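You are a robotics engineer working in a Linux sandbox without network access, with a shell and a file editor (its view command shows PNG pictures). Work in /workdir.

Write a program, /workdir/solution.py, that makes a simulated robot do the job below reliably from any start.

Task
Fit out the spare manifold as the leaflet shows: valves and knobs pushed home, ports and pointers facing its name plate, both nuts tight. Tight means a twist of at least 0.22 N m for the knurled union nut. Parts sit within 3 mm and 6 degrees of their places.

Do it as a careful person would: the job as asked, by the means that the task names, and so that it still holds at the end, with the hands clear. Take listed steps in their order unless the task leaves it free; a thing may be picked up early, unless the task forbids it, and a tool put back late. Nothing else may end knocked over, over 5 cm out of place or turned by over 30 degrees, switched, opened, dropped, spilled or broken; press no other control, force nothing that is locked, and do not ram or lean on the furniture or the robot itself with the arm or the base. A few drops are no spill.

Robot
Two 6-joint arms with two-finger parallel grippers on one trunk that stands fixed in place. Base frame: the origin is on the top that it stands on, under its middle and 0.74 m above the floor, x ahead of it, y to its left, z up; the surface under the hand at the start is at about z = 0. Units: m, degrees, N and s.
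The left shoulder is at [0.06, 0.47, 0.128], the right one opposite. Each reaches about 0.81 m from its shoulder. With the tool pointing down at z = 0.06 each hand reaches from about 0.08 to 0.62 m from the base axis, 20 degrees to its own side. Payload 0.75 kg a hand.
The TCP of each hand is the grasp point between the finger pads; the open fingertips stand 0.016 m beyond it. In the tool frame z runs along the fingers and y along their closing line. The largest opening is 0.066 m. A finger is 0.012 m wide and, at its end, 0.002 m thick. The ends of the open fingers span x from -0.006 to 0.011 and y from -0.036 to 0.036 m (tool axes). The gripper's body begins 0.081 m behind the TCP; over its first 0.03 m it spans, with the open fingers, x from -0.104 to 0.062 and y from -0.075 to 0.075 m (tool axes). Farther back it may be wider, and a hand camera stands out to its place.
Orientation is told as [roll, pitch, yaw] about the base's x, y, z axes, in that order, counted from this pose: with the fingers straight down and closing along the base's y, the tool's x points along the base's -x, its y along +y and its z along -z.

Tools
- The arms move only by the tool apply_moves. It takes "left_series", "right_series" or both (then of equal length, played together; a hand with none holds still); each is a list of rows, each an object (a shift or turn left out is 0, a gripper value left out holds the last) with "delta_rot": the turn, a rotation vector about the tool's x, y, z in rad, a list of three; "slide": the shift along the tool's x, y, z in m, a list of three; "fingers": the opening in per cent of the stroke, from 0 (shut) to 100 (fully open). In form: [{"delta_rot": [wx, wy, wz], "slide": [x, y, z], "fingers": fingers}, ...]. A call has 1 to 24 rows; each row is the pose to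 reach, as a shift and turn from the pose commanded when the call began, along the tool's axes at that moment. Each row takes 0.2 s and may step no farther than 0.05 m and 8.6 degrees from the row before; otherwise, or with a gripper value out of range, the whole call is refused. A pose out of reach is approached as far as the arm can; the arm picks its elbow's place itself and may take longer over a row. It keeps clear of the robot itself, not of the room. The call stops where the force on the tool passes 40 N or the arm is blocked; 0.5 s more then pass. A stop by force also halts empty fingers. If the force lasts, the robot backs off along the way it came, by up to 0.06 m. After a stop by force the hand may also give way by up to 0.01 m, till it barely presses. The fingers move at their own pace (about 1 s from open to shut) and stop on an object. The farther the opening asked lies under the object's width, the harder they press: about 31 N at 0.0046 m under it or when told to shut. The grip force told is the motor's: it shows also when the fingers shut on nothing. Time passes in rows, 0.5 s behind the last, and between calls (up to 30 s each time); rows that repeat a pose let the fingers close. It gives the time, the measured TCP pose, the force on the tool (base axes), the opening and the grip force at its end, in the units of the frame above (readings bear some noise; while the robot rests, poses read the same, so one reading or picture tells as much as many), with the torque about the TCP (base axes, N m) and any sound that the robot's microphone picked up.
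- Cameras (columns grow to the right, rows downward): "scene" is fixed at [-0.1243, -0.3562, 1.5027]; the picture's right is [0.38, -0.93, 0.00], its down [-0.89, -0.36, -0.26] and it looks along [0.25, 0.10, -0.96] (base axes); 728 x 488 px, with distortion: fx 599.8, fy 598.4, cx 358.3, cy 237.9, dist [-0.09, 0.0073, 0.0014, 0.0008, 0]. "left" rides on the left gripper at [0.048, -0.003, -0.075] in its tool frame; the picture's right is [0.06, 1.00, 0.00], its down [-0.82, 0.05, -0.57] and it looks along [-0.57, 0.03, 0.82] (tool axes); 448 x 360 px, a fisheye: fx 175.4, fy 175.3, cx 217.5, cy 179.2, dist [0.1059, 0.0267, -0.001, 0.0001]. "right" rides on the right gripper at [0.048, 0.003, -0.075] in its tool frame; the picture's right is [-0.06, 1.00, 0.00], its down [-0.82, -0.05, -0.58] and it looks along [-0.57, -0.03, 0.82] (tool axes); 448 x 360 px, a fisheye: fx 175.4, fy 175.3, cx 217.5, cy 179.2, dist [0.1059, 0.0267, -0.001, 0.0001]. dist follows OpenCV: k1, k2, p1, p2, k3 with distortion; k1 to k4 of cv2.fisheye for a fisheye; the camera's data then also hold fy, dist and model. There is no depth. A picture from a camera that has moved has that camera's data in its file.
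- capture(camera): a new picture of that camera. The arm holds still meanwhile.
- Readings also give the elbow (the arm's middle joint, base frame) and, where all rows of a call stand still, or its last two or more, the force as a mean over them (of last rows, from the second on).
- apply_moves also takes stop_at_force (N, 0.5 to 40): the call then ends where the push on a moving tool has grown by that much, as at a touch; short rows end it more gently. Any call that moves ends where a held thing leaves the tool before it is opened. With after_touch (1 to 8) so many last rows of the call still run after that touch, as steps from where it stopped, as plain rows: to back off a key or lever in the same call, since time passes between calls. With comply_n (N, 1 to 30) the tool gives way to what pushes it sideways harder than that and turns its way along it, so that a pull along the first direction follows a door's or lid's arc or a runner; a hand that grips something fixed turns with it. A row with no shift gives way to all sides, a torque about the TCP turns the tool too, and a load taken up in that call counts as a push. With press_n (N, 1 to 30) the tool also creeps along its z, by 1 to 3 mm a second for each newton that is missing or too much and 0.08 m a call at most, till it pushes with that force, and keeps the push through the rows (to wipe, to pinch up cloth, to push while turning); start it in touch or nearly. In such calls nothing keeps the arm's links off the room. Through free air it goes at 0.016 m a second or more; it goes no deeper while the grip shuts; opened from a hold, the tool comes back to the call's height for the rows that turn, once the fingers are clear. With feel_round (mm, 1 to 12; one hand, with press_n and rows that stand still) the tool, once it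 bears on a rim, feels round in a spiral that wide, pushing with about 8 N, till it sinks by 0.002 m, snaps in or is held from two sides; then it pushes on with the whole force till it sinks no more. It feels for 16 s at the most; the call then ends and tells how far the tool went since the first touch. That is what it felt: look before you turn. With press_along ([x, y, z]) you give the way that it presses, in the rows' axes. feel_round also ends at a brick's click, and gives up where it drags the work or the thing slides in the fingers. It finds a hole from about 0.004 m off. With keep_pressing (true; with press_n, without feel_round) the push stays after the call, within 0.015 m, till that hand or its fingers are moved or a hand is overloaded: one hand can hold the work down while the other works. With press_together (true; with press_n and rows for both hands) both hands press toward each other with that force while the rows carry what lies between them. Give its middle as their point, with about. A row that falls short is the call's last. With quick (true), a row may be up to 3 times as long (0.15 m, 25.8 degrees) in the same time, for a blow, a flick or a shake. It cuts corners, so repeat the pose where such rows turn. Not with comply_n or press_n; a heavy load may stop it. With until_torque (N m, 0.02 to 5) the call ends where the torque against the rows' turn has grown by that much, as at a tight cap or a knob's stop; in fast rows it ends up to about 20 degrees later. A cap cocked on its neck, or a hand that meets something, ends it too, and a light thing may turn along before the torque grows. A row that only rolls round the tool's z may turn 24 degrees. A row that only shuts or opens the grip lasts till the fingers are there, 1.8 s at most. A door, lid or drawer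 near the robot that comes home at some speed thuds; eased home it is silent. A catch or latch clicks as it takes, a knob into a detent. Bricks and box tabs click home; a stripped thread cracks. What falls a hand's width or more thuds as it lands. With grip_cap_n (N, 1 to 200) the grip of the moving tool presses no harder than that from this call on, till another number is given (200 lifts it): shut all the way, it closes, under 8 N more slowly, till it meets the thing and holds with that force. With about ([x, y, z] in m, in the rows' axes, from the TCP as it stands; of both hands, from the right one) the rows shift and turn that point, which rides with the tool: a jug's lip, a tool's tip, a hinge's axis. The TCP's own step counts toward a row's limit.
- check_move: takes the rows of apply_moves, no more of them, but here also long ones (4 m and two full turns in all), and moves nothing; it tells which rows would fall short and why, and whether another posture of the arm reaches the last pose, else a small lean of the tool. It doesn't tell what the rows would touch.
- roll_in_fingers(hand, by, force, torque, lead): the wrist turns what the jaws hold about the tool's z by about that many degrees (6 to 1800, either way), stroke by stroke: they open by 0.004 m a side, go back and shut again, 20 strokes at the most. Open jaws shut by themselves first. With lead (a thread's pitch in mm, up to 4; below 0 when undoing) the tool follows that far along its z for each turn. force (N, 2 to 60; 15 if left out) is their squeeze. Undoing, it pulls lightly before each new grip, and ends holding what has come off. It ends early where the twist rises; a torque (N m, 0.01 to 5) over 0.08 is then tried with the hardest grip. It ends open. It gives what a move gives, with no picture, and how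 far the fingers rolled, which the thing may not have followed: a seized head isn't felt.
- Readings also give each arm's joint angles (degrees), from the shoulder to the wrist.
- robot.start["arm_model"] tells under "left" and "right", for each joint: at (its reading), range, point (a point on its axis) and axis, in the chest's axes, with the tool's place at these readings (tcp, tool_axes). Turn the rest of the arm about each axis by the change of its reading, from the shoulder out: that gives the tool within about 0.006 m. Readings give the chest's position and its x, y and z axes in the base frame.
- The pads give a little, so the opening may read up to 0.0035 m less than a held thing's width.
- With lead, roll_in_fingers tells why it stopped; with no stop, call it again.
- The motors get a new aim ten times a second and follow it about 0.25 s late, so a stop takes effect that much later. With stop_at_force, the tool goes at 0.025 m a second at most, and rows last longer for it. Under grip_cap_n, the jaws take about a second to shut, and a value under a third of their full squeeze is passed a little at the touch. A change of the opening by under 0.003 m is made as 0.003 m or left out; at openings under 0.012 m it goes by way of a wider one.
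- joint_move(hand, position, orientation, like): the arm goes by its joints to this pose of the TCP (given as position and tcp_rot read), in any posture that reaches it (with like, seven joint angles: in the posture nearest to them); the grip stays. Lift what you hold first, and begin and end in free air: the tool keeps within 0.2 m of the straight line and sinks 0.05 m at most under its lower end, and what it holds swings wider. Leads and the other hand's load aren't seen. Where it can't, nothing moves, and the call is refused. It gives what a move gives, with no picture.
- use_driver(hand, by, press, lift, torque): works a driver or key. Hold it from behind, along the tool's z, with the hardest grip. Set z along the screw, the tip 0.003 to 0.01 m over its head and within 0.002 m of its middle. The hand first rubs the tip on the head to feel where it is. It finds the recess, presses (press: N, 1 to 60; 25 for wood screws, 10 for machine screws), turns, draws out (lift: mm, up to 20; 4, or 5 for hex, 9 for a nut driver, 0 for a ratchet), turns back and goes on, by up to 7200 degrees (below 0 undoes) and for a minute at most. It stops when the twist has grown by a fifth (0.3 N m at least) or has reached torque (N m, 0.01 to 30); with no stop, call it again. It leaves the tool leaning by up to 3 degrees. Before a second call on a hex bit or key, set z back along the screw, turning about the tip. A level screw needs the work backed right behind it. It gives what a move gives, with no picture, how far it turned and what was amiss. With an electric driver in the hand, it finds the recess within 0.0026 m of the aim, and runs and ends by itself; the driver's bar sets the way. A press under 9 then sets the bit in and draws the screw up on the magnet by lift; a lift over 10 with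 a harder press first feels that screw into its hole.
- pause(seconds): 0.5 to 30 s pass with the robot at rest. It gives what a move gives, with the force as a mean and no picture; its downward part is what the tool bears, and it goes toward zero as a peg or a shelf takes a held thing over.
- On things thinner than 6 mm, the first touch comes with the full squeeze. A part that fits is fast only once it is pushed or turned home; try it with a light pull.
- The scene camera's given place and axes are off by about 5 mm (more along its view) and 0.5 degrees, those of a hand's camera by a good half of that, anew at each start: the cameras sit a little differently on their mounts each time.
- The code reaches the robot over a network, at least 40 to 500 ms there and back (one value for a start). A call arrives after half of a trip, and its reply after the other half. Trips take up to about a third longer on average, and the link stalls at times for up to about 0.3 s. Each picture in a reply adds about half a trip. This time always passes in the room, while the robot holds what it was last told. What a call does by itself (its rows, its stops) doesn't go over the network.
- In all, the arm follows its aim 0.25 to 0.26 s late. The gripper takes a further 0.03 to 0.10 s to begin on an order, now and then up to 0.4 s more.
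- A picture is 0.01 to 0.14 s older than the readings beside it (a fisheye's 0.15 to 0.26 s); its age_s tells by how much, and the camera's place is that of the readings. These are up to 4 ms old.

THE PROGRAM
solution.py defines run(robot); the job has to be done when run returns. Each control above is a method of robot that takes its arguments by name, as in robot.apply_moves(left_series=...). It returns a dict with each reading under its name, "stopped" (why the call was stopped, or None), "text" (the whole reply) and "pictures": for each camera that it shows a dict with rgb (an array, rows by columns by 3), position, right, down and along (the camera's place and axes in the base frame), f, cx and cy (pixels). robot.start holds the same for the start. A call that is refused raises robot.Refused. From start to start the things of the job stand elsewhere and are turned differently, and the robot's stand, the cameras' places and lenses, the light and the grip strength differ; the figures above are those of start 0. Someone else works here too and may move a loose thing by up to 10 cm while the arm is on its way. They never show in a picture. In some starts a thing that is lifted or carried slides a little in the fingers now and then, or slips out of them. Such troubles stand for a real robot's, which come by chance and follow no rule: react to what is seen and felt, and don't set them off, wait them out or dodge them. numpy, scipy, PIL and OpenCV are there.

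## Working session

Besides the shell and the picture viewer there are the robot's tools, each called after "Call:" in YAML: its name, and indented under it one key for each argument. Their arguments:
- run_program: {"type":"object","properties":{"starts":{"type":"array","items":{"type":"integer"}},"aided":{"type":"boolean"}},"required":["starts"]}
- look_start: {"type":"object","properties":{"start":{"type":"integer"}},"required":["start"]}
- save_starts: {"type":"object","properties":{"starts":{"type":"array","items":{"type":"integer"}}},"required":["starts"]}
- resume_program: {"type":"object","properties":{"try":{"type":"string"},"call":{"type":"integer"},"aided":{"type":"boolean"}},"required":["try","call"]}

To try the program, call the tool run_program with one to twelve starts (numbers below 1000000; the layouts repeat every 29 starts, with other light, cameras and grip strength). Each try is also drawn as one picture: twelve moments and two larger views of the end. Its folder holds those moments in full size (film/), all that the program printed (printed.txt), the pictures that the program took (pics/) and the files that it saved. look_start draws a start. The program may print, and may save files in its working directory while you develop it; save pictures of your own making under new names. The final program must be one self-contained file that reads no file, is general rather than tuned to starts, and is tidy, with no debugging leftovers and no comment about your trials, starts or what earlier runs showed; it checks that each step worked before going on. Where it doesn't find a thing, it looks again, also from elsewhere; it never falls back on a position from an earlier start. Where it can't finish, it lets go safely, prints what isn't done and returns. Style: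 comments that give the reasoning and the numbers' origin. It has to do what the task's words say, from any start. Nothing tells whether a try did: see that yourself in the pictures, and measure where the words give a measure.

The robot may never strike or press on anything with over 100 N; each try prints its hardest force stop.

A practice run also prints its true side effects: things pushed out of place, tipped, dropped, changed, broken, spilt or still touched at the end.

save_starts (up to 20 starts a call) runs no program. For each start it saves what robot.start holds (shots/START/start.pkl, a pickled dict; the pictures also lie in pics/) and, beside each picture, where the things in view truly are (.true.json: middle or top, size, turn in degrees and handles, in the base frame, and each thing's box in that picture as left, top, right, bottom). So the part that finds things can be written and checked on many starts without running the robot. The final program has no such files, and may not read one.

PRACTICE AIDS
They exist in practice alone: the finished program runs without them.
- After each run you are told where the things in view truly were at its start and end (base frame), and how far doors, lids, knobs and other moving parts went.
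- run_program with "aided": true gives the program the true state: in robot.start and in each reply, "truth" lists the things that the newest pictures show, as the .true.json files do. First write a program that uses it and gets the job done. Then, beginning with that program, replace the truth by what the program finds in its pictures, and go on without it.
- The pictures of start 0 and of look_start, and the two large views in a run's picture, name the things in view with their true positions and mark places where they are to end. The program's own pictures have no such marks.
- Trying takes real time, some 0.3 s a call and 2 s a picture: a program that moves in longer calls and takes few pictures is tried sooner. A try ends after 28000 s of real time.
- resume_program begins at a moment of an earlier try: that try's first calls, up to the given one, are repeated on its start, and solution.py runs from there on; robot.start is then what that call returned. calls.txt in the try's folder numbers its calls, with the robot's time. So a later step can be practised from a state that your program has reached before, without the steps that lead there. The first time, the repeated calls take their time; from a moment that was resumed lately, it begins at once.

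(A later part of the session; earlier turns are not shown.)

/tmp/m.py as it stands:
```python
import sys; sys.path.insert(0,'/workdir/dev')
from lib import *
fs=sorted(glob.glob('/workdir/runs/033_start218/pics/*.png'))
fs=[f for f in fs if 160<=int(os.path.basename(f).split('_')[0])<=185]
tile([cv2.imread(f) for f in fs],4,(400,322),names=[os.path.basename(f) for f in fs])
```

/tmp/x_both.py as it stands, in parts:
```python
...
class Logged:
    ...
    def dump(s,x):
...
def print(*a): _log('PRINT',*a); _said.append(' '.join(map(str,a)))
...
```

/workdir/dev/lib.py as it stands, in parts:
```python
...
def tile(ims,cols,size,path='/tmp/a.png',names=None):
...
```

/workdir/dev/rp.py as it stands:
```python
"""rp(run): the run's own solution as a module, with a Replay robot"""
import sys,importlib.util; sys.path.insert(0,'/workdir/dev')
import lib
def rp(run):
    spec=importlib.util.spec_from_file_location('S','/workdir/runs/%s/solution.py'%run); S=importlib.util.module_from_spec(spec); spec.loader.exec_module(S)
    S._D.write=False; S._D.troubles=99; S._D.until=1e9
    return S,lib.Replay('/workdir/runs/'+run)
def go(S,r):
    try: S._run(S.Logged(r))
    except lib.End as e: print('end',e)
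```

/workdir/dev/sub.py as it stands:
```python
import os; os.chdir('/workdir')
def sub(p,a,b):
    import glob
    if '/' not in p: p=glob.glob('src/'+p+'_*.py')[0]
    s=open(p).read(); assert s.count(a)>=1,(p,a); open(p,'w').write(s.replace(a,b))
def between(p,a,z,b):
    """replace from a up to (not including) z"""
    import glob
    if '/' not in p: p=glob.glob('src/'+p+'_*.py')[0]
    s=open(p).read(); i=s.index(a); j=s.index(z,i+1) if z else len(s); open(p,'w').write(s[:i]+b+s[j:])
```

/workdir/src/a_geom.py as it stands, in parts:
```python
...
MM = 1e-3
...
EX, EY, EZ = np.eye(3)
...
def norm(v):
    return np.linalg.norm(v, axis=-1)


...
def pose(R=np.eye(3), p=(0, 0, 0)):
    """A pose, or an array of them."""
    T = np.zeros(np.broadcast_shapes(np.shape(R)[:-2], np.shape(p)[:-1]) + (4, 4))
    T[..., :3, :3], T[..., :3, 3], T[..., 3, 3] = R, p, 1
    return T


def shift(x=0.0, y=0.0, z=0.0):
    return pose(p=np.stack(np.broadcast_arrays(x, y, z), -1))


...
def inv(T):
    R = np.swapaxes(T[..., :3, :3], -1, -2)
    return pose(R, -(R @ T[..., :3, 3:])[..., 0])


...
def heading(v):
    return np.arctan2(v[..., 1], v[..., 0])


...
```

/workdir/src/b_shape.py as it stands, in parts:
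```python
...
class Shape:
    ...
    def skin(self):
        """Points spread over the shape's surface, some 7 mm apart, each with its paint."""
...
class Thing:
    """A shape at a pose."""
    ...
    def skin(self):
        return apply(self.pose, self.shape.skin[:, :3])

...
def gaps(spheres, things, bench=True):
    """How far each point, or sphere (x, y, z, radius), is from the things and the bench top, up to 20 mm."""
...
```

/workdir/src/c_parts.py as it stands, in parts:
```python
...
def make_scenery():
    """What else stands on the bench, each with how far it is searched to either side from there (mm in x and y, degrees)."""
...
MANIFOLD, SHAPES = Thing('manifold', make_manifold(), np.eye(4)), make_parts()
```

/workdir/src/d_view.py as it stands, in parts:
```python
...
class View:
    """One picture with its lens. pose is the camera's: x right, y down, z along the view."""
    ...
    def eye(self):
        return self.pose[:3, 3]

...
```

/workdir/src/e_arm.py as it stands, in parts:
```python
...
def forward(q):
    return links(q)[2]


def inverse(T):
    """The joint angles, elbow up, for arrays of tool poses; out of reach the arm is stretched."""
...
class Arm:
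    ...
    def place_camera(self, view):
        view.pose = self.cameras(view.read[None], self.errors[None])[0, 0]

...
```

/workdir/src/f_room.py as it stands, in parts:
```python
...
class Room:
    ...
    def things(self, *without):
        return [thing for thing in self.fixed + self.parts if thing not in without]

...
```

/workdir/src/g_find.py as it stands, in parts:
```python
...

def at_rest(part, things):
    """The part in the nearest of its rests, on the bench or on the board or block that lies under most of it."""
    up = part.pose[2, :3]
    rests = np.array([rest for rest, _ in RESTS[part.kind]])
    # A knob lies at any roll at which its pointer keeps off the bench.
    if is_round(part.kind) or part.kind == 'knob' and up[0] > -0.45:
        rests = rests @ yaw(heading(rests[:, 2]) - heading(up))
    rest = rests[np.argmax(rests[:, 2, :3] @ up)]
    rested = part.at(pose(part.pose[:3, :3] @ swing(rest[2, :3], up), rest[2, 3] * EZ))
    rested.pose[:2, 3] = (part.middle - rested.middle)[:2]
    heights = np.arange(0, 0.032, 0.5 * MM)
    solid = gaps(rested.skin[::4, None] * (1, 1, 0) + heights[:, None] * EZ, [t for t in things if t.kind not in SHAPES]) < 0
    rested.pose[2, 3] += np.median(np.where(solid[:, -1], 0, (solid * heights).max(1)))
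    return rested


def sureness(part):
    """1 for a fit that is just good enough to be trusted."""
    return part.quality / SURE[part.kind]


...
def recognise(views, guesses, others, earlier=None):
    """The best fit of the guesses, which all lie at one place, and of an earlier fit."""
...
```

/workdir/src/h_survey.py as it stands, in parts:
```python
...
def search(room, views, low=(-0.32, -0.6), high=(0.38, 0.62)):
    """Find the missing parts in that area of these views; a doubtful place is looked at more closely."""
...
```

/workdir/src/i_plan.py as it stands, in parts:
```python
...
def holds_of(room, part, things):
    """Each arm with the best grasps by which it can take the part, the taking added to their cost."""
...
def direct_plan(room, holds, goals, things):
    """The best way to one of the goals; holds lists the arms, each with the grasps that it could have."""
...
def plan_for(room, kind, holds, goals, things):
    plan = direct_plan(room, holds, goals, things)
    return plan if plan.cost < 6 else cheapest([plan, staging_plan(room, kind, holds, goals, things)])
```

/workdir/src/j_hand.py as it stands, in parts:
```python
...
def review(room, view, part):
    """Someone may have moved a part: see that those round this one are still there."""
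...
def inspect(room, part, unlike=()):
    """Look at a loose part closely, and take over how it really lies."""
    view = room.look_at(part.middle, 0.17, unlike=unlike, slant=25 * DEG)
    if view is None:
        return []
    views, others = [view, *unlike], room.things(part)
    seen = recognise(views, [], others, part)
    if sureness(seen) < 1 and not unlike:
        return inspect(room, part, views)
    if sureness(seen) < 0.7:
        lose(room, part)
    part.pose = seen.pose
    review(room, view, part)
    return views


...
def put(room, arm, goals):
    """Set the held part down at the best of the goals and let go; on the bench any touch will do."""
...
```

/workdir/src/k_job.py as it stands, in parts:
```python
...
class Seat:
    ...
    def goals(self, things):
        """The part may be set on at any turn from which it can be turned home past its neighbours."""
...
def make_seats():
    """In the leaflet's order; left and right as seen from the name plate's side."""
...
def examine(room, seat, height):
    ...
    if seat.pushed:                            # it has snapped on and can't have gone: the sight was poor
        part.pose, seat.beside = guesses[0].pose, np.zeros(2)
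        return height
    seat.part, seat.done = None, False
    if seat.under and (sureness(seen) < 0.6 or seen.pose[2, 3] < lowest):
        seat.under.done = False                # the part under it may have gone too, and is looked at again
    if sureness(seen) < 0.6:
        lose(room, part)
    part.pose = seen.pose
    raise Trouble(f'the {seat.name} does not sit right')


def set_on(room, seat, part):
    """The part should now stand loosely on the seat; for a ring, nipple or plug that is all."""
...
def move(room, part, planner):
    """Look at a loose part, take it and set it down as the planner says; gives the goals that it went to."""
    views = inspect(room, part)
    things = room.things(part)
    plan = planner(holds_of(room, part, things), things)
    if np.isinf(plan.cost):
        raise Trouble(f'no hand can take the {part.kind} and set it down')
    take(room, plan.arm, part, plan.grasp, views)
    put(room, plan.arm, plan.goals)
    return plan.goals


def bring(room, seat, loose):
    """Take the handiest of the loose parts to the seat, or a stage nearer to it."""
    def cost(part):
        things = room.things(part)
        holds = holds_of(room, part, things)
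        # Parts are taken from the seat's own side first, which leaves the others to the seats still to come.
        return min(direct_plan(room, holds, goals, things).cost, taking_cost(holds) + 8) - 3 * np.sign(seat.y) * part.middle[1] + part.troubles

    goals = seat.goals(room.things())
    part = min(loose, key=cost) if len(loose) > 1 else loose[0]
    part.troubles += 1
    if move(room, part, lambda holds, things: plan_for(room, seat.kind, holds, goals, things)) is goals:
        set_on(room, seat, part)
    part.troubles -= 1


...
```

Call:
run_program:
  starts: [218]
  aided: true

```text
start 218: the program ran to its end; ended at 301 s after 165 calls; force stops 0; side effects: mf end1 is still touched; picture: runs/034_start218/film.png
truly, at the start (base frame, m): centring ring middle [0.165, -0.094, 0.006], turned 167.0 degrees; hose nipple middle [0.497, 0.25, 0.01], turned -95.0 degrees; centring ring middle [0.379, 0.009, 0.006], turned 165.0 degrees; blanking plug middle [0.105, 0.234, 0.02], turned -88.0 degrees; manifold y valve middle [0.358, -0.088, 0.016], turned -3.0 degrees; cream stem knob middle [0.16, 0.086, 0.012], turned -52.0 degrees; manifold y valve middle [0.426, -0.143, 0.015], turned 138.0 degrees; cream stem knob middle [0.552, 0.229, 0.012], turned 99.0 degrees; manifold y valve middle [0.043, -0.329, 0.015], turned -100.0 degrees; cream stem knob middle [0.584, 0.291, 0.012], turned 87.0 degrees; manifold y valve middle [0.415, -0.463, 0.015], turned 32.0 degrees; cream stem knob middle [0.23, 0.091, 0.018], turned 115.0 degrees; knurled union nut middle [0.453, 0.172, 0.013], turned -92.0 degrees; knurled union nut middle [0.258, 0.202, 0.017], turned -53.0 degrees; fittings board middle [0.335, 0.27, 0.015], turned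 -90.0 degrees; new cartridge middle [0.275, 0.4, 0.028], turned -90.0 degrees
truly, at the end (base frame, m): centring ring middle [0.28, -0.182, 0.092], turned 146.0 degrees; hose nipple middle [0.281, 0.143, 0.114], turned -166.0 degrees; blanking plug middle [0.28, -0.181, 0.124], turned 168.0 degrees; manifold y valve middle [0.358, -0.088, 0.016], turned -3.0 degrees; cream stem knob middle [0.16, 0.086, 0.012], turned -52.0 degrees; manifold y valve middle [0.426, -0.143, 0.015], turned 138.0 degrees; cream stem knob middle [0.552, 0.229, 0.012], turned 99.0 degrees; manifold y valve middle [0.043, -0.329, 0.015], turned -100.0 degrees; cream stem knob middle [0.584, 0.291, 0.012], turned 87.0 degrees; manifold y valve middle [0.415, -0.463, 0.015], turned 32.0 degrees; cream stem knob middle [0.121, 0.14, 0.012], turned 163.0 degrees; knurled union nut middle [0.453, 0.172, 0.013], turned -92.0 degrees; valve board middle [0.335, -0.335, 0.011], turned -90.0 degrees; leaflet middle [0.609, -0.039, 0.133], turned -93.0 degrees
capture(camera=camera)['pictures'][camera]
           ~~~~~~~~~~~~~~~~~~^^^^^^^^^^^^^^^
  File "solution.py", line 2299, in f
    if len(_said)>=_D.troubles or _D.t>_D.until: raise SystemError('capped')
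                                                 ^^^^^^^^^^^^^^^^^^^^^^^^^^^
SystemError: capped

-1 troubles; ; t 301 cpu 49 s, 290 MB
```

```bash
cd /workdir; cp old/final_v1.py solution.py; grep -n -E "nipple|PRINT" runs/034_start218/dbg.txt | cut -c1-220 | head -30
```

```text
15:55 92s    nipple[216.6 270.5  10.9] tilt99 hd-172 s1.04(e0.49) err[-0.4  0.5  0.9] tt102 ty-95
49:123 233s == bring hose nipple
50:126 239s  recognise nipple[216.8 269.4  10. ] tilt100 hd-168 s1.06(e0.49) err[-0.2 -0.6 -0. ] tt102 ty-95
51:126 239s  take left nipple[216.8 269.4  10. ] tilt100 hd-168 s1.04(e0.49) err[-0.2 -0.6 -0. ] tt102 ty-95 band [ 0.  0. 25.] lean 90 cost 1.1 toolz [-0.2 -0.  -1. ]
52:128 243s   last look nipple[216.4 270.7   9.9] tilt101 hd-167 s1.17(e0.54) err[-0.6  0.7 -0.1] tt102 ty-95
54:133 250s   held w12.5 vs plan [ 0.3 -0.  -1.4  0.1  0.6  0.1] vs last [ 0.7  0.1 -0.1 -0.   1.   0.2] nipple[216.6 270.5  61.3] tilt102 hd-167 s1.29(e0.64) err[-0.4  0.5 -0.7] tt102 ty-94
56:137 258s   held w12.5 vs plan [ 0.3 -0.  -1.4  0.1  0.6  0.1] vs last [0. 0. 0. 0. 0. 0.] nipple[ -1.1 164.3 129.2] tilt0 hd-120 s0.85(e0.44) err[-0.1  0.3  0.2] tt0 ty-166
57:141 262s   held w12.5 vs plan [ 0.3 -0.  -1.4  0.1  0.6  0.1] vs last [0. 0. 0. 0. 0. 0.] nipple[ -0.8 161.3 124. ] tilt0 hd-120 s0.84(e0.45) err[-0.8 -0.7 -0. ] tt1 ty-165
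60:148 270s  examine hose nipple z93.4 xy [0.  0.2] nipple[ -0.1 162.3 113.4] tilt0 hd-180 s1.30(e0.60) err[-1.1 -0.7 -0.6] tt0 ty-166 2
```

```bash
cd /workdir/dev; export OMP_NUM_THREADS=1; cat ../runs/033_start218/pics/162_left.json | head -c 900; echo; sed -n 1,60p ../src/d_view.py; cat t36.py
```

```text
{"position": [0.4521, 0.3061, 0.1542], "right": [0.9351, 0.2797, 0.2176], "down": [0.0414, -0.696, 0.717], "along": [0.3519, -0.6614, -0.6623], "f": 175.4, "cx": 217.5, "cy": 179.2, "fy": 175.3, "dist": [0.1059, 0.0267, -0.001, 0.0001], "model": "fisheye", "age_s": 0.177}
# ---------------------------------------------------------------------------------------------
# Pictures, and fitting a shape's edges to them.
# ---------------------------------------------------------------------------------------------

class View:
    """One picture with its lens. pose is the camera's: x right, y down, z along the view."""

    def __init__(self, picture):
        self.rgb = picture['rgb']
        u, _, v = np.linalg.svd(np.array([picture['right'], picture['down'], picture['along']], float).T)
        self.pose = pose(u @ v, picture['position'])
        self.focal = np.array([picture['f'], picture['fy']], np.float32)
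        self.centre = np.array([picture['cx'], picture['cy']], np.float32)
        self.dist = [float(k) for k in picture['dist']]
        self.fisheye = picture['model'] == 'fisheye'
        self.arms = []                                           # the arms as they stood in it
        self.clear = np.zeros(self.rgb.shape[:2], np.uint8)      # 1 where the room can be seen
        self.clear[3:-3, 3:-3] = 1
        if self.fisheye:                                         # black beyond 228 px from the middle
            rows, columns = np.indices(self.clear.shape)
            self.clear[np.hypot(columns - self.centre[0], rows - self.centre[1]) > 218] = 0

    @property
    def eye(self):
        return self.pose[:3, 3]

    def pixels(self, X):
        """Where points given in the camera's axes show."""
        x, y, z, k = X[..., 0], X[..., 1], X[..., 2], self.dist
        if self.fisheye:
            r = np.maximum(np.sqrt(x * x + y * y), 1e-9)
            t = np.arctan2(r, z)
            s = t * t
            scale = t * (1 + s * (k[0] + s * (k[1] + s * (k[2] + s * k[3])))) / r
            a, b = x * scale, y * scale
        else:
            x, y = x / z, y / z
            s = x * x + y * y
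            scale = 1 + s * (k[0] + s * (k[1] + s * k[4]))
            a = x * scale + 2 * k[2] * x * y + k[3] * (s + 2 * x * x)
            b = y * scale + 2 * k[3] * x * y + k[2] * (s + 2 * y * y)
        return np.stack([a, b], -1) * self.focal + self.centre

    def project(self, points):
        return self.pixels(apply(inv(self.pose), points))

    def rays(self, uv):
        """The directions, in the room, in which these pixels look."""
        m = (np.asarray(uv, float) - self.centre) / self.focal
        if self.fisheye:
            r = np.maximum(norm(m), 1e-9)[..., None]
            t = np.linspace(0, 1.5, 300)
            t = np.interp(r, t * np.polyval([*self.dist[3::-1], 1], t * t), t)
            X = np.concatenate([m / r * np.sin(t), np.cos(t)], -1)
        else:
            X = np.concatenate([m, np.ones_like(m[..., :1])], -1)
            for _ in range(6):
                X[..., :2] += m - (self.pixels(X) - self.centre) / self.focal
        return unit(X) @ self.pose[:3, :3].T

"""when did things move (truth) : t36.py RUN first last"""
from lib import *
L=load_log('/workdir/runs/'+sys.argv[1]); last={}
for i,(n,k,r) in enumerate(L[:int(sys.argv[3])+1]):
    T=r.get('truth'); T=(T if isinstance(T,list) else T.get('things',[])) if T else []
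    for t in T:
        c=np.array(t['centre']); seen=last.setdefault(t['name'],[])
        if not any(norm(c-s)<.003 for s in seen):
            seen.append(c)
            if i>=int(sys.argv[2]): print(i,n,t['name'],c*1e3,t.get('yaw'),t.get('tilt'))
```

```bash
cd /workdir/dev; export OMP_NUM_THREADS=1; cat > t47.py <<'E'
from rp import *
import json,cv2,numpy as np,pickle
S,r=rp('034_start218')
class Stop(BaseException): pass
G={}
def insp(room,part,unlike=()):
    if part.kind=='nipple':
        G['room']=room; G['part']=part; G['before']=part.pose.copy()
        G['views']=I(room,part,unlike); raise Stop()
    return I(room,part,unlike)
I=S.inspect; S.inspect=insp
try: go(S,r)
except Stop: pass
room,part=G['room'],G['part']; arm=room.arms[0]; v=G['views'][0]
pic=r.L[r.i-1][2]['pictures']['left']; cam=S.View(pic).pose
tool=S.shift(*arm.shoulder_read)@S.forward(v.read); M=S.inv(tool)@cam
for t in room.fixed: print(t.kind,t.pose[:3,3]*1e3,S.heading(t.pose[:3,0])/S.DEG)
part.pose=G['before']; others=room.things(part)
for n in (162,164,166,168):
    p=json.load(open('/workdir/runs/033_start218/pics/%d_left.json'%n)); p['rgb']=cv2.imread('/workdir/runs/033_start218/pics/%d_left.png'%n)[...,::-1].copy()
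    w=S.View(p); w.read=S.inverse(S.shift(*-arm.shoulder_read)@w.pose@S.inv(M)); arm.place_camera(w); w.clear=v.clear; w.arms=v.arms
    seen=S.recognise([w],[],others,part); part.pose=seen.pose
    H=S.holds_of(room,part,others); seat=S.make_seats()[2]; goals=seat.goals(others)
    print(n,S._p(seen),'low %.1f'%(seen.skin[:,2].min()*1e3),[len(g) for a,g in H],S.direct_plan(room,H,goals,others).cost)
P=part.pose.copy()
for dz in (1,0,-1,-2,-3,-4):
    part.pose=S.shift(z=dz*1e-3)@P; H=S.holds_of(room,part,others); print(dz,[len(g) for a,g in H],S.direct_plan(room,H,goals,others).cost)
E
python t47.py
```

```text
manifold [0. 0. 0.] 0.0
mast [-274.5   15.    -0. ] 0.15269382605922802
arm [-215.7  485.2    0. ] 0.15269382605922802
arm [-213.2 -454.8    0. ] 0.15269382605922802
board [ 54.7 290.3   0.1] -0.08144103085830984
board [  55.8 -314.5   -1.5] 0.14779587653121024
cartridge [ -5.  420.6  -1. ] 1.2870136756266153
trap [  5.1 571.8  -0. ] -0.008766148032559306
leaflet [233.4  -8.4   3.3] -2.3958242173205875
leaflet [245.6 582.2  -3.6] 0.27583727255406953
162 nipple[217.5 268.5   6.1] tilt100 hd-172 s1.19(e0.59) err[ 0.5 -1.5 -3.9] tt102 ty-95 low -4.7 [0, 0] inf
164 nipple[218.1 268.    5.1] tilt100 hd-172 s1.08(e0.53) err[ 1.1 -2.  -4.9] tt102 ty-95 low -5.8 [0, 0] inf
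166 nipple[216.5 270.8   9.9] tilt100 hd-165 s0.95(e0.45) err[-0.5  0.8 -0.1] tt102 ty-95 low -0.9 [23, 0] 1.9838708286537896
168 nipple[218.1 268.2   5.1] tilt100 hd-164 s1.17(e0.58) err[ 1.1 -1.8 -4.9] tt102 ty-95 low -5.8 [0, 0] inf
1 [0, 0] inf
0 [0, 0] inf
-1 [0, 0] inf
-2 [0, 0] inf
-3 [0, 0] inf
-4 [0, 0] inf
```

```bash
cd /workdir; cat > /tmp/z.py <<'E'
import re,glob,numpy as np
rows=[]
for f in sorted(glob.glob('/workdir/runs/02[5-9]_*/dbg.txt')+glob.glob('/workdir/runs/030_*/dbg.txt')):
    for l in open(f):
        m=re.search(r'(take \w+|last look) (\w+)\[.*?\] tilt(\d+).*? err\[(.*?)\] tt(\d+)',l)
        if m: rows.append((f.split('/')[3],l.split()[0],m[1][:4],m[2],int(m[3]),int(m[5]),np.array(m[4].split(),float)))
for w in ('take','last'):
  for k in ('ring','nipple','plug','nut','valve','knob'):
    e=np.array([r[6] for r in rows if r[2]==w and r[3]==k and abs(r[6]).max()<20]); print(w,k,len(e),'z mean %.1f sd %.1f min %.1f max %.1f'%(e[:,2].mean(),e[:,2].std(),e[:,2].min(),e[:,2].max()),'n>2:',(abs(e[:,2]-e[:,2].mean())>2).sum())
for r in rows:
    if r[2]=='take' and 2.5<abs(r[6][2]) and abs(r[6]).max()<20: print(r)
E
python /tmp/z.py; grep -n "def loosely" -A8 src/*.py; cat dev/t3.py; cat dev/both.sh
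```

```text
take ring 88 z mean 0.3 sd 1.0 min -2.6 max 3.3 n>2: 8
take nipple 57 z mean -0.3 sd 0.8 min -3.6 max 2.3 n>2: 2
take plug 45 z mean -0.1 sd 0.5 min -1.6 max 2.3 n>2: 1
take nut 87 z mean 0.5 sd 1.3 min -4.7 max 2.6 n>2: 6
take valve 148 z mean -0.8 sd 0.9 min -4.0 max 1.5 n>2: 7
take knob 194 z mean -0.4 sd 0.9 min -4.7 max 2.8 n>2: 10
last ring 87 z mean 0.5 sd 0.8 min -1.9 max 2.6 n>2: 2
last nipple 56 z mean -0.2 sd 1.0 min -2.6 max 2.0 n>2: 3
last plug 43 z mean -0.3 sd 0.6 min -1.5 max 1.4 n>2: 0
last nut 86 z mean 0.3 sd 1.0 min -3.1 max 2.4 n>2: 4
last valve 146 z mean -0.6 sd 1.0 min -4.0 max 2.3 n>2: 13
last knob 194 z mean -0.7 sd 0.8 min -3.6 max 1.9 n>2: 6
('025_start39', '92', 'take', 'ring', 1, 0, array([-0.6,  1.1,  3.2]))
('025_start39', '186', 'take', 'nut', 13, 15, array([-3.8,  1.4, -3.8]))
('025_start39', '605', 'take', 'knob', 90, 90, array([-1.5,  0.4, -3.2]))
('025_start41', '757', 'take', 'knob', 89, 90, array([-1.6, -1.4, -4.6]))
('025_start43', '104', 'take', 'nipple', 2, 0, array([ 0.3,  2. , -3.6]))
('025_start43', '689', 'take', 'knob', 90, 90, array([-0.5,  1.1, -3. ]))
('026_start47', '650', 'take', 'valve', 93, 95, array([-0.3, -1.2, -2.6]))
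('026_start50', '569', 'take', 'knob', 92, 90, array([-1. ,  1.4, -3.9]))
('026_start55', '64', 'take', 'ring', 0, 0, array([-3.4,  2. , -2.6]))
('026_start57', '179', 'take', 'nut', 6, 0, array([-2.9,  1.8, -3.4]))
('026_start57', '425', 'take', 'valve', 95, 96, array([-0.9, -1.2, -3.4]))
('026_start57', '500', 'take', 'valve', 90, 90, array([-3. ,  0.2, -4. ]))
('026_start91', '264', 'take', 'nut', 22, 15, array([ 3.8, -1.4, -4.7]))
('027_start105', '75', 'take', 'ring', 1, 0, array([0.4, 0.1, 3. ]))
('027_start109', '687', 'take', 'knob', 90, 90, array([ 0.8,  1.5, -2.8]))
('028_start105', '170', 'take', 'ring', 1, 0, array([0.4, 1.2, 3.3]))
('028_start110', '408', 'take', 'nut', 2, 0, array([-0.6, -0.4,  2.6]))
('029_start117', '119', 'take', 'ring', 0, 0, array([-0. , -1.3,  3.2]))
('029_start117', '556', 'take', 'valve', 89, 90, array([-0.6,  0.5, -2.7]))
('029_start121', '705', 'take', 'knob', 91, 91, array([ 0.7,  2.2, -4.7]))
('029_start141', '383', 'take', 'valve', 95, 97, array([-1.1, -0.2, -2.8]))
('030_start126', '148', 'take', 'ring', 0, 0, array([-2.3, -0.7,  3.2]))
('030_start127', '473', 'take', 'valve', 93, 97, array([ 0.7, -0.3, -2.8]))
('030_start128', '645', 'take', 'knob', 94, 90, array([1.1, 0.7, 2.8]))
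('030_start128', '686', 'take', 'knob', 90, 90, array([ 1.1,  1.4, -4.3]))
('030_start133', '596', 'take', 'knob', 93, 90, array([ 1.7, -1.1, -2.7]))
('030_start144', '182', 'take', 'nut', 7, 0, array([-3.2,  2.1, -4.6]))
('030_start144', '428', 'take', 'valve', 94, 96, array([-0.6, -0.9, -3.3]))
('030_start144', '492', 'take', 'valve', 90, 90, array([-0.9,  0.4, -2.9]))
('030_start144', '541', 'take', 'valve', 94, 96, array([-0.5, -0.4, -3.5]))
('030_start144', '595', 'take', 'knob', 84, 77, array([-0.4, -1.7, -3.6]))
src/d_view.py:240:def loosely(thing, mm, degrees):
src/d_view.py-241-    """The information matrix for a thing whose middle and turn are known so well in the room's axes."""
src/d_view.py-242-    return known_to(mm, degrees, shift(*-thing.middle) @ thing.pose)
"""inventory on the cached surveys; refreshes the parts cache"""
import lib
from lib import *
for k in map(int,sys.argv[2:]):
    room,V,tr=cached(k); t=time.process_time(); n=[]
    lib.close_views=lambda room,p,d,c:n.append(1) or V
    search(room,V); pickle.dump([(p.kind,p.pose) for p in room.parts],open('/workdir/cache/parts%d.pkl'%k,'wb')); line=''
    for p in room.parts:
        c=min((t for t in tr if NAMES.get(t['name'])==p.kind),key=lambda t:norm(t['at']-p.middle)); e=(p.middle-c['at'])*1e3; dt=angle_between(p.pose[:3,2],EZ)/DEG-c['tilt']
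        if norm(e)>3.5 or abs(dt)>6 and not(p.kind=='ring' and c['tilt']>170): line+=' %s[%.0f %.0f %.0f tilt %.0f/%.0f s%.2f]'%(p.kind,*e,dt+c['tilt'],c['tilt'],sureness(p))
    print(k,'close',len(n),missing(room) or '',line,'%.0fs'%(time.process_time()-t),flush=True)
#!/bin/bash
# both.sh script: runs it on the even and odd layouts in parallel
export OMP_NUM_THREADS=1; cd /workdir/dev
python $1 /tmp/p1 $(seq 0 2 28) > /tmp/o1 2>&1 &  python $1 /tmp/p2 $(seq 1 2 27) > /tmp/o2 2>&1; wait; sort -n /tmp/o1 /tmp/o2
python - <<'E'
from lib import *
if os.path.exists('/tmp/p1'):
    a=[pickle.load(open(f,'rb')) for f in ('/tmp/p1','/tmp/p2')]; ims=a[0][0]+a[1][0]; names=a[0][1]+a[1][1]
    if ims: tile(ims[:48],8,(190,190),names=names)
    os.remove('/tmp/p1')
E
```

```bash
cd /workdir/dev; export OMP_NUM_THREADS=1; sed -n '/^def gaps/,/^def [a-fh-z]/p' ../src/b_shape.py | head -40; cat > t48.py <<'E'
"""records each inspection of a logged run, for trying corrections of the fitted height"""
from rp import *
import pickle,numpy as np
for run in sys.argv[1:]:
    S,r=rp(run); out=[]; I=S.inspect
    def insp(room,part,unlike=()):
        V=I(room,part,unlike)
        if V and not unlike:
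            c=[t for t in S._D.truth if S._NAMES.get(t['name'])==part.kind]
            if c and S._D.y is not None:
                at=min((np.array(t['centre'])-(.28,S._D.y,0) for t in c),key=lambda a:S.norm(a-part.middle))
                out.append((run,S._D.n,part.kind,part.pose.copy(),V[0].eye.copy(),len(V),at,[(t.kind,t.pose.copy(),i) for i,t in enumerate(room.things(part))]))
        return V
    S.inspect=insp
    try: go(S,r)
    except Exception as e: print(run,repr(e))
    pickle.dump(out,open('/workdir/cache/insp_%s.pkl'%run,'wb')); print(run,len(out),flush=True)
E
(timeout 570 python t48.py 030_start144 029_start117 030_start128 > /tmp/o1 2>&1 & timeout 570 python t48.py 026_start57 025_start39 030_start126 > /tmp/o2 2>&1; wait); cat /tmp/o1 /tmp/o2
```

```text
def gaps(spheres, things, bench=True):
    """How far each point, or sphere (x, y, z, radius), is from the things and the bench top, up to 20 mm."""
    flat = spheres.reshape(-1, spheres.shape[-1])
    centres, radii = np.ascontiguousarray(flat[:, :3]), flat[:, 3:].sum(1)
    found = np.minimum(centres[:, 2] - radii if bench else np.ones(len(flat)), 20 * MM)
    for thing in things:
        middle, half = thing.shape.bounds
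        R, origin = thing.pose[:3, :3], thing.pose[:3, 3]
        near = np.arange(len(flat))
        for axis in (2, 0, 1):
            along = centres[near] @ R[:, axis] - origin @ R[:, axis]
            near = near[abs(along - middle[axis]) - half[axis] - radii[near] < found[near]]
        if len(near):
            distances = thing.shape.distances((centres[near] - origin) @ R).min(1)
            found[near] = np.minimum(found[near], distances - radii[near])
    return found.reshape(spheres.shape[:-1])
030_start144 18
029_start117 19
030_start128 18
026_start57 17
025_start39 17
030_start126 15
```

```bash
cd /workdir/dev; export OMP_NUM_THREADS=1; cat > t49.py <<'E'
from lib import *
def support(points, things):
    heights = np.arange(0, 0.032, 0.5 * MM)
    solid = gaps(points[:, None] * (1, 1, 0) + heights[:, None] * EZ, [t for t in things if t.kind not in SHAPES]) < 0
    return np.where(solid[:, -1], 0, (solid * heights).max(1))
sc=[t for t,_ in make_scenery()]; E=[]
for f in sorted(glob.glob('/workdir/cache/insp_*.pkl')):
    for run,n,kind,T,eye,nv,at,oth in pickle.load(open(f,'rb')):
        others=[MANIFOLD]+[sc[i-4].at(P) for k,P,i in oth if 4<=i<10]+[Thing(k,SHAPES[k],P) for k,P,i in oth if k in SHAPES]
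        p=Thing(kind,SHAPES[kind],T); floats=max(gaps(p.skin,others).min(),0); floor=support(p.skin[::4],others).min(); sunk=max(floor-p.skin[:,2].min(),0)
        rise=(sunk if sunk<8*MM else 0)-(floats if floats<8*MM else 0); s=eye-p.middle
        a=(p.middle-at)*1e3; b=a+rise*s/s[2]*1e3; E.append((a,b))
        if abs(a[2])>1.8 or abs(b[2])>1.8: print(run,n,kind,nv,'floor %.1f floats %.1f sunk %.1f'%(floor*1e3,floats*1e3,sunk*1e3),a,b)
E=np.array(E); print(len(E),np.sqrt((E**2).mean(0)),E.mean(0))
E
python t49.py
```

```text
025_start39 92 ring 1 floor 0.0 floats 3.0 sunk 0.0 [-0.58  1.12  3.2 ] [0.59 0.11 0.15]
025_start39 186 nut 1 floor 0.0 floats 0.0 sunk 3.6 [-3.79  1.36 -3.85] [-2.39  0.09 -0.23]
025_start39 405 valve 1 floor 0.0 floats 0.0 sunk 1.3 [-0.46  0.26 -2.47] [ 0.05 -0.05 -1.15]
025_start39 605 knob 1 floor 0.0 floats 0.0 sunk 3.6 [-1.46  0.37 -3.22] [0.27 0.93 0.37]
026_start57 179 nut 1 floor 6.5 floats 0.0 sunk 5.5 [-2.87  1.75 -3.38] [-0.91 -0.38  2.08]
026_start57 425 valve 1 floor 0.0 floats 0.0 sunk 2.6 [-0.86 -1.19 -3.41] [-1.83 -0.29 -0.84]
026_start57 500 valve 1 floor 0.0 floats 0.0 sunk 0.0 [-3.04  0.18 -3.98] [-3.04  0.18 -3.98]
026_start57 604 knob 1 floor 0.0 floats 0.0 sunk 0.8 [-1.06 -0.11 -1.88] [-0.74  0.08 -1.12]
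029_start117 55 valve 1 floor 0.0 floats 0.0 sunk 2.1 [-0.3  -0.67 -1.94] [0.51 0.09 0.15]
029_start117 119 ring 1 floor 0.0 floats 3.1 sunk 0.0 [-0.02 -1.28  3.2 ] [-1.29 -0.57  0.05]
029_start117 556 valve 1 floor 0.0 floats 0.0 sunk 0.0 [-0.57  0.54 -2.66] [-0.57  0.54 -2.66]
030_start126 148 ring 1 floor 0.0 floats 3.1 sunk 0.0 [-2.34 -0.74  3.16] [-1.82  0.79  0.04]
030_start126 483 valve 1 floor 0.0 floats 0.0 sunk 0.9 [-0.42 -0.01 -1.97] [-0.05 -0.22 -1.06]
030_start128 153 plug 1 floor 0.0 floats 1.9 sunk 0.0 [-0.27 -0.27 -1.54] [-0.92  0.43 -3.42]
030_start128 176 nut 1 floor 0.0 floats 2.2 sunk 0.0 [-1.59  1.7   2.13] [-1.96  2.9  -0.09]
030_start128 436 valve 1 floor 1.5 floats 1.2 sunk 0.0 [-0.91 -0.8  -2.22] [-1.41 -1.08 -3.47]
030_start128 476 valve 1 floor 0.0 floats 0.0 sunk 2.4 [-1.37 -0.95 -2.36] [-0.4  -0.41  0.03]
030_start128 645 knob 1 floor 0.0 floats 0.9 sunk 0.0 [1.06 0.69 2.83] [0.62 0.79 1.98]
030_start128 686 knob 1 floor 0.0 floats 0.0 sunk 5.3 [ 1.1   1.45 -4.29] [1.29 0.23 1.03]
030_start144 182 nut 1 floor 5.0 floats 0.0 sunk 5.5 [-3.16  2.06 -4.58] [-1.3   0.07  0.92]
030_start144 428 valve 1 floor 0.0 floats 0.0 sunk 2.3 [-0.61 -0.93 -3.32] [-1.49 -0.05 -0.98]
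030_start144 492 valve 1 floor 0.0 floats 0.0 sunk 0.0 [-0.91  0.45 -2.86] [-0.91  0.45 -2.86]
030_start144 541 valve 1 floor 0.0 floats 0.0 sunk 2.9 [-0.5  -0.44 -3.47] [-1.95 -0.9  -0.55]
030_start144 595 knob 1 floor 0.0 floats 0.0 sunk 1.7 [-0.45 -1.74 -3.6 ] [ 0.23 -1.33 -1.89]
104 [[1.08 0.79 1.58]
 [1.02 0.74 0.93]] [[-0.3   0.1  -0.56]
 [-0.23  0.1  -0.18]]
```

```bash
cd /workdir/dev; export OMP_NUM_THREADS=1; cat > /tmp/e.py <<'E'
from sub import *
sub('g','''def at_rest(part, things):
''','''def floors(part, things):
    """The heights of the bench, board or block under points all over the part."""
    heights = np.arange(0, 0.032, 0.5 * MM)
    solid = gaps(part.skin[::4, None] * (1, 1, 0) + heights[:, None] * EZ, [t for t in things if t.kind not in SHAPES]) < 0
    return np.where(solid[:, -1], 0, (solid * heights).max(1))


def at_rest(part, things):
''')
sub('g','''    heights = np.arange(0, 0.032, 0.5 * MM)
    solid = gaps(rested.skin[::4, None] * (1, 1, 0) + heights[:, None] * EZ, [t for t in things if t.kind not in SHAPES]) < 0
    rested.pose[2, 3] += np.median(np.where(solid[:, -1], 0, (solid * heights).max(1)))
    return rested
''','''    rested.pose[2, 3] += np.median(floors(rested, things))
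    return rested


def bedded(part, eye, things):
    """The part's pose, moved along the sight from that eye till it neither floats nor is sunk into what it lies on.
    A sight tells the distance to some 5 mm; more than 8 mm is no error, as with a knob's stem in a hole."""
    sunk, floats = floors(part, things).min() - part.skin[:, 2].min(), gaps(part.skin, things).min()
    rise, sight = sunk * (0 < sunk < 8 * MM) - floats * (0 < floats < 8 * MM), eye - part.middle
    return shift(*sight * rise / sight[2]) @ part.pose
''')
sub('j','''    if sureness(seen) < 1 and not unlike:
''','''    if (sureness(seen) < 1 or part.troubles) and not unlike:
''')
sub('j','''    part.pose = seen.pose
    review(room, view, part)
''','''    part.pose = bedded(seen, view.eye, others)
    review(room, view, part)
''')
sub('j','''"""Look at a loose part closely, and take over how it really lies."""''','''"""Look at a loose part closely, from two sides if it shows poorly or has given trouble, and take over how it really lies."""''')
sub('k','''    views = inspect(room, part)
    things = room.things(part)
''','''    views = inspect(room, part)
    part.troubles += 1                         # till it has worked
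    things = room.things(part)
''')
sub('k','''    put(room, plan.arm, plan.goals)
    return plan.goals
''','''    put(room, plan.arm, plan.goals)
    part.troubles -= 1
    return plan.goals
''')
sub('k','''    part.troubles += 1
    if move(room, part, lambda holds, things: plan_for(room, seat.kind, holds, goals, things)) is goals:
        set_on(room, seat, part)
    part.troubles -= 1
''','''    if move(room, part, lambda holds, things: plan_for(room, seat.kind, holds, goals, things)) is goals:
        set_on(room, seat, part)
''')
E
grep -n "troubles" ../src/*.py; sed -n '/^class Thing/,/^def /p' ../src/b_shape.py; sed -i 's/033_start218/033_start214/; s/160<=/55<=/; s/<=185/<=125/; s/,4,(400,322)/,6,(300,241)/' /tmp/m.py; python /tmp/m.py;  awk '{d=$2-p; p=$2; if(d>15) print}' ../runs/033_start214/calls.txt | tr '\n' ';'
```

```text
../src/b_shape.py:189:        self.troubles, self.looked_after = 0, False
../src/k_job.py:117:        return min(direct_plan(room, holds, goals, things).cost, taking_cost(holds) + 8) - 3 * np.sign(seat.y) * part.middle[1] + part.troubles
../src/k_job.py:121:    part.troubles += 1
../src/k_job.py:124:    part.troubles -= 1
class Thing:
    """A shape at a pose."""

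    def __init__(self, kind, shape, T):
        self.kind, self.shape, self.pose = kind, shape, T
        self.failed = []                       # the tool's turns in the grasps that went wrong where it lies
        self.troubles, self.looked_after = 0, False

    @property
    def middle(self):
        return apply(self.pose, self.shape.bounds[0])

    @property
    def radius(self):
        return norm(self.shape.bounds[1])

    @property
    def skin(self):
        return apply(self.pose, self.shape.skin[:, :3])

    def at(self, T):
        return Thing(self.kind, self.shape, T)


def first_hits(things, eye, rays, grow=0.0):
54 134.2 s apply_moves;443 1026.9 s apply_moves;555 1265.3 s apply_moves;
```

View /tmp/a.png

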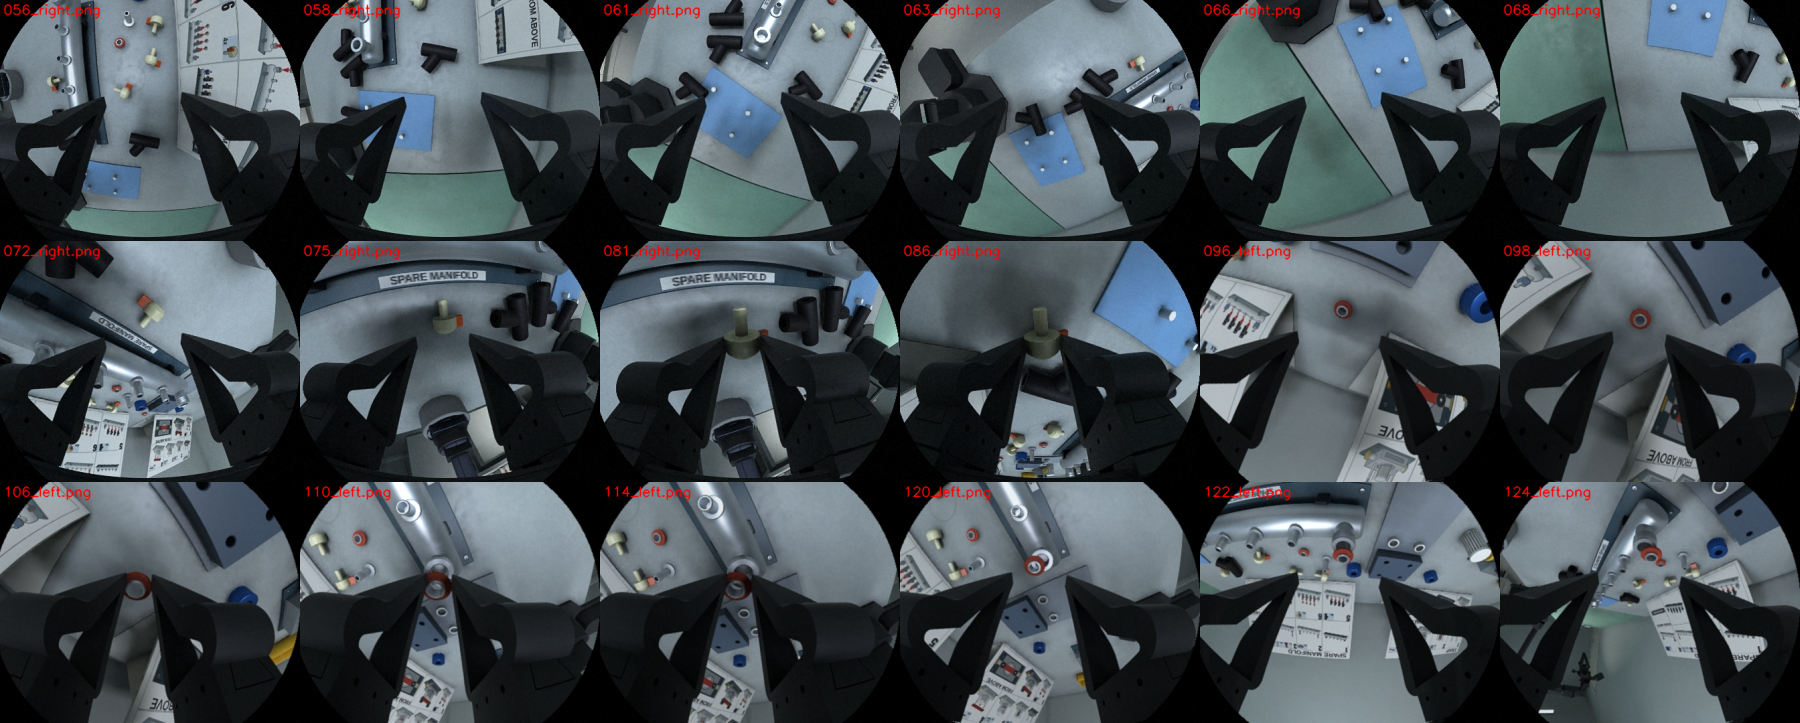

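```bash
cd /workdir/dev; cat > /tmp/m2.py <<'E'
import sys; sys.path.insert(0,'/workdir/dev')
from lib import *
fs=sorted(glob.glob('/workdir/runs/033_start214/pics/*.png'))
fs=[f for f in fs if 98<=int(os.path.basename(f).split('_')[0])<=156]
tile([cv2.resize((255*(cv2.imread(f)[60:210,140:290]/255.)**.7).astype(np.uint8),None,fx=2,fy=2,interpolation=cv2.INTER_CUBIC) for f in fs],6,(300,300),names=[os.path.basename(f) for f in fs])
E
python /tmp/m2.py
```

```text
(no output)
```

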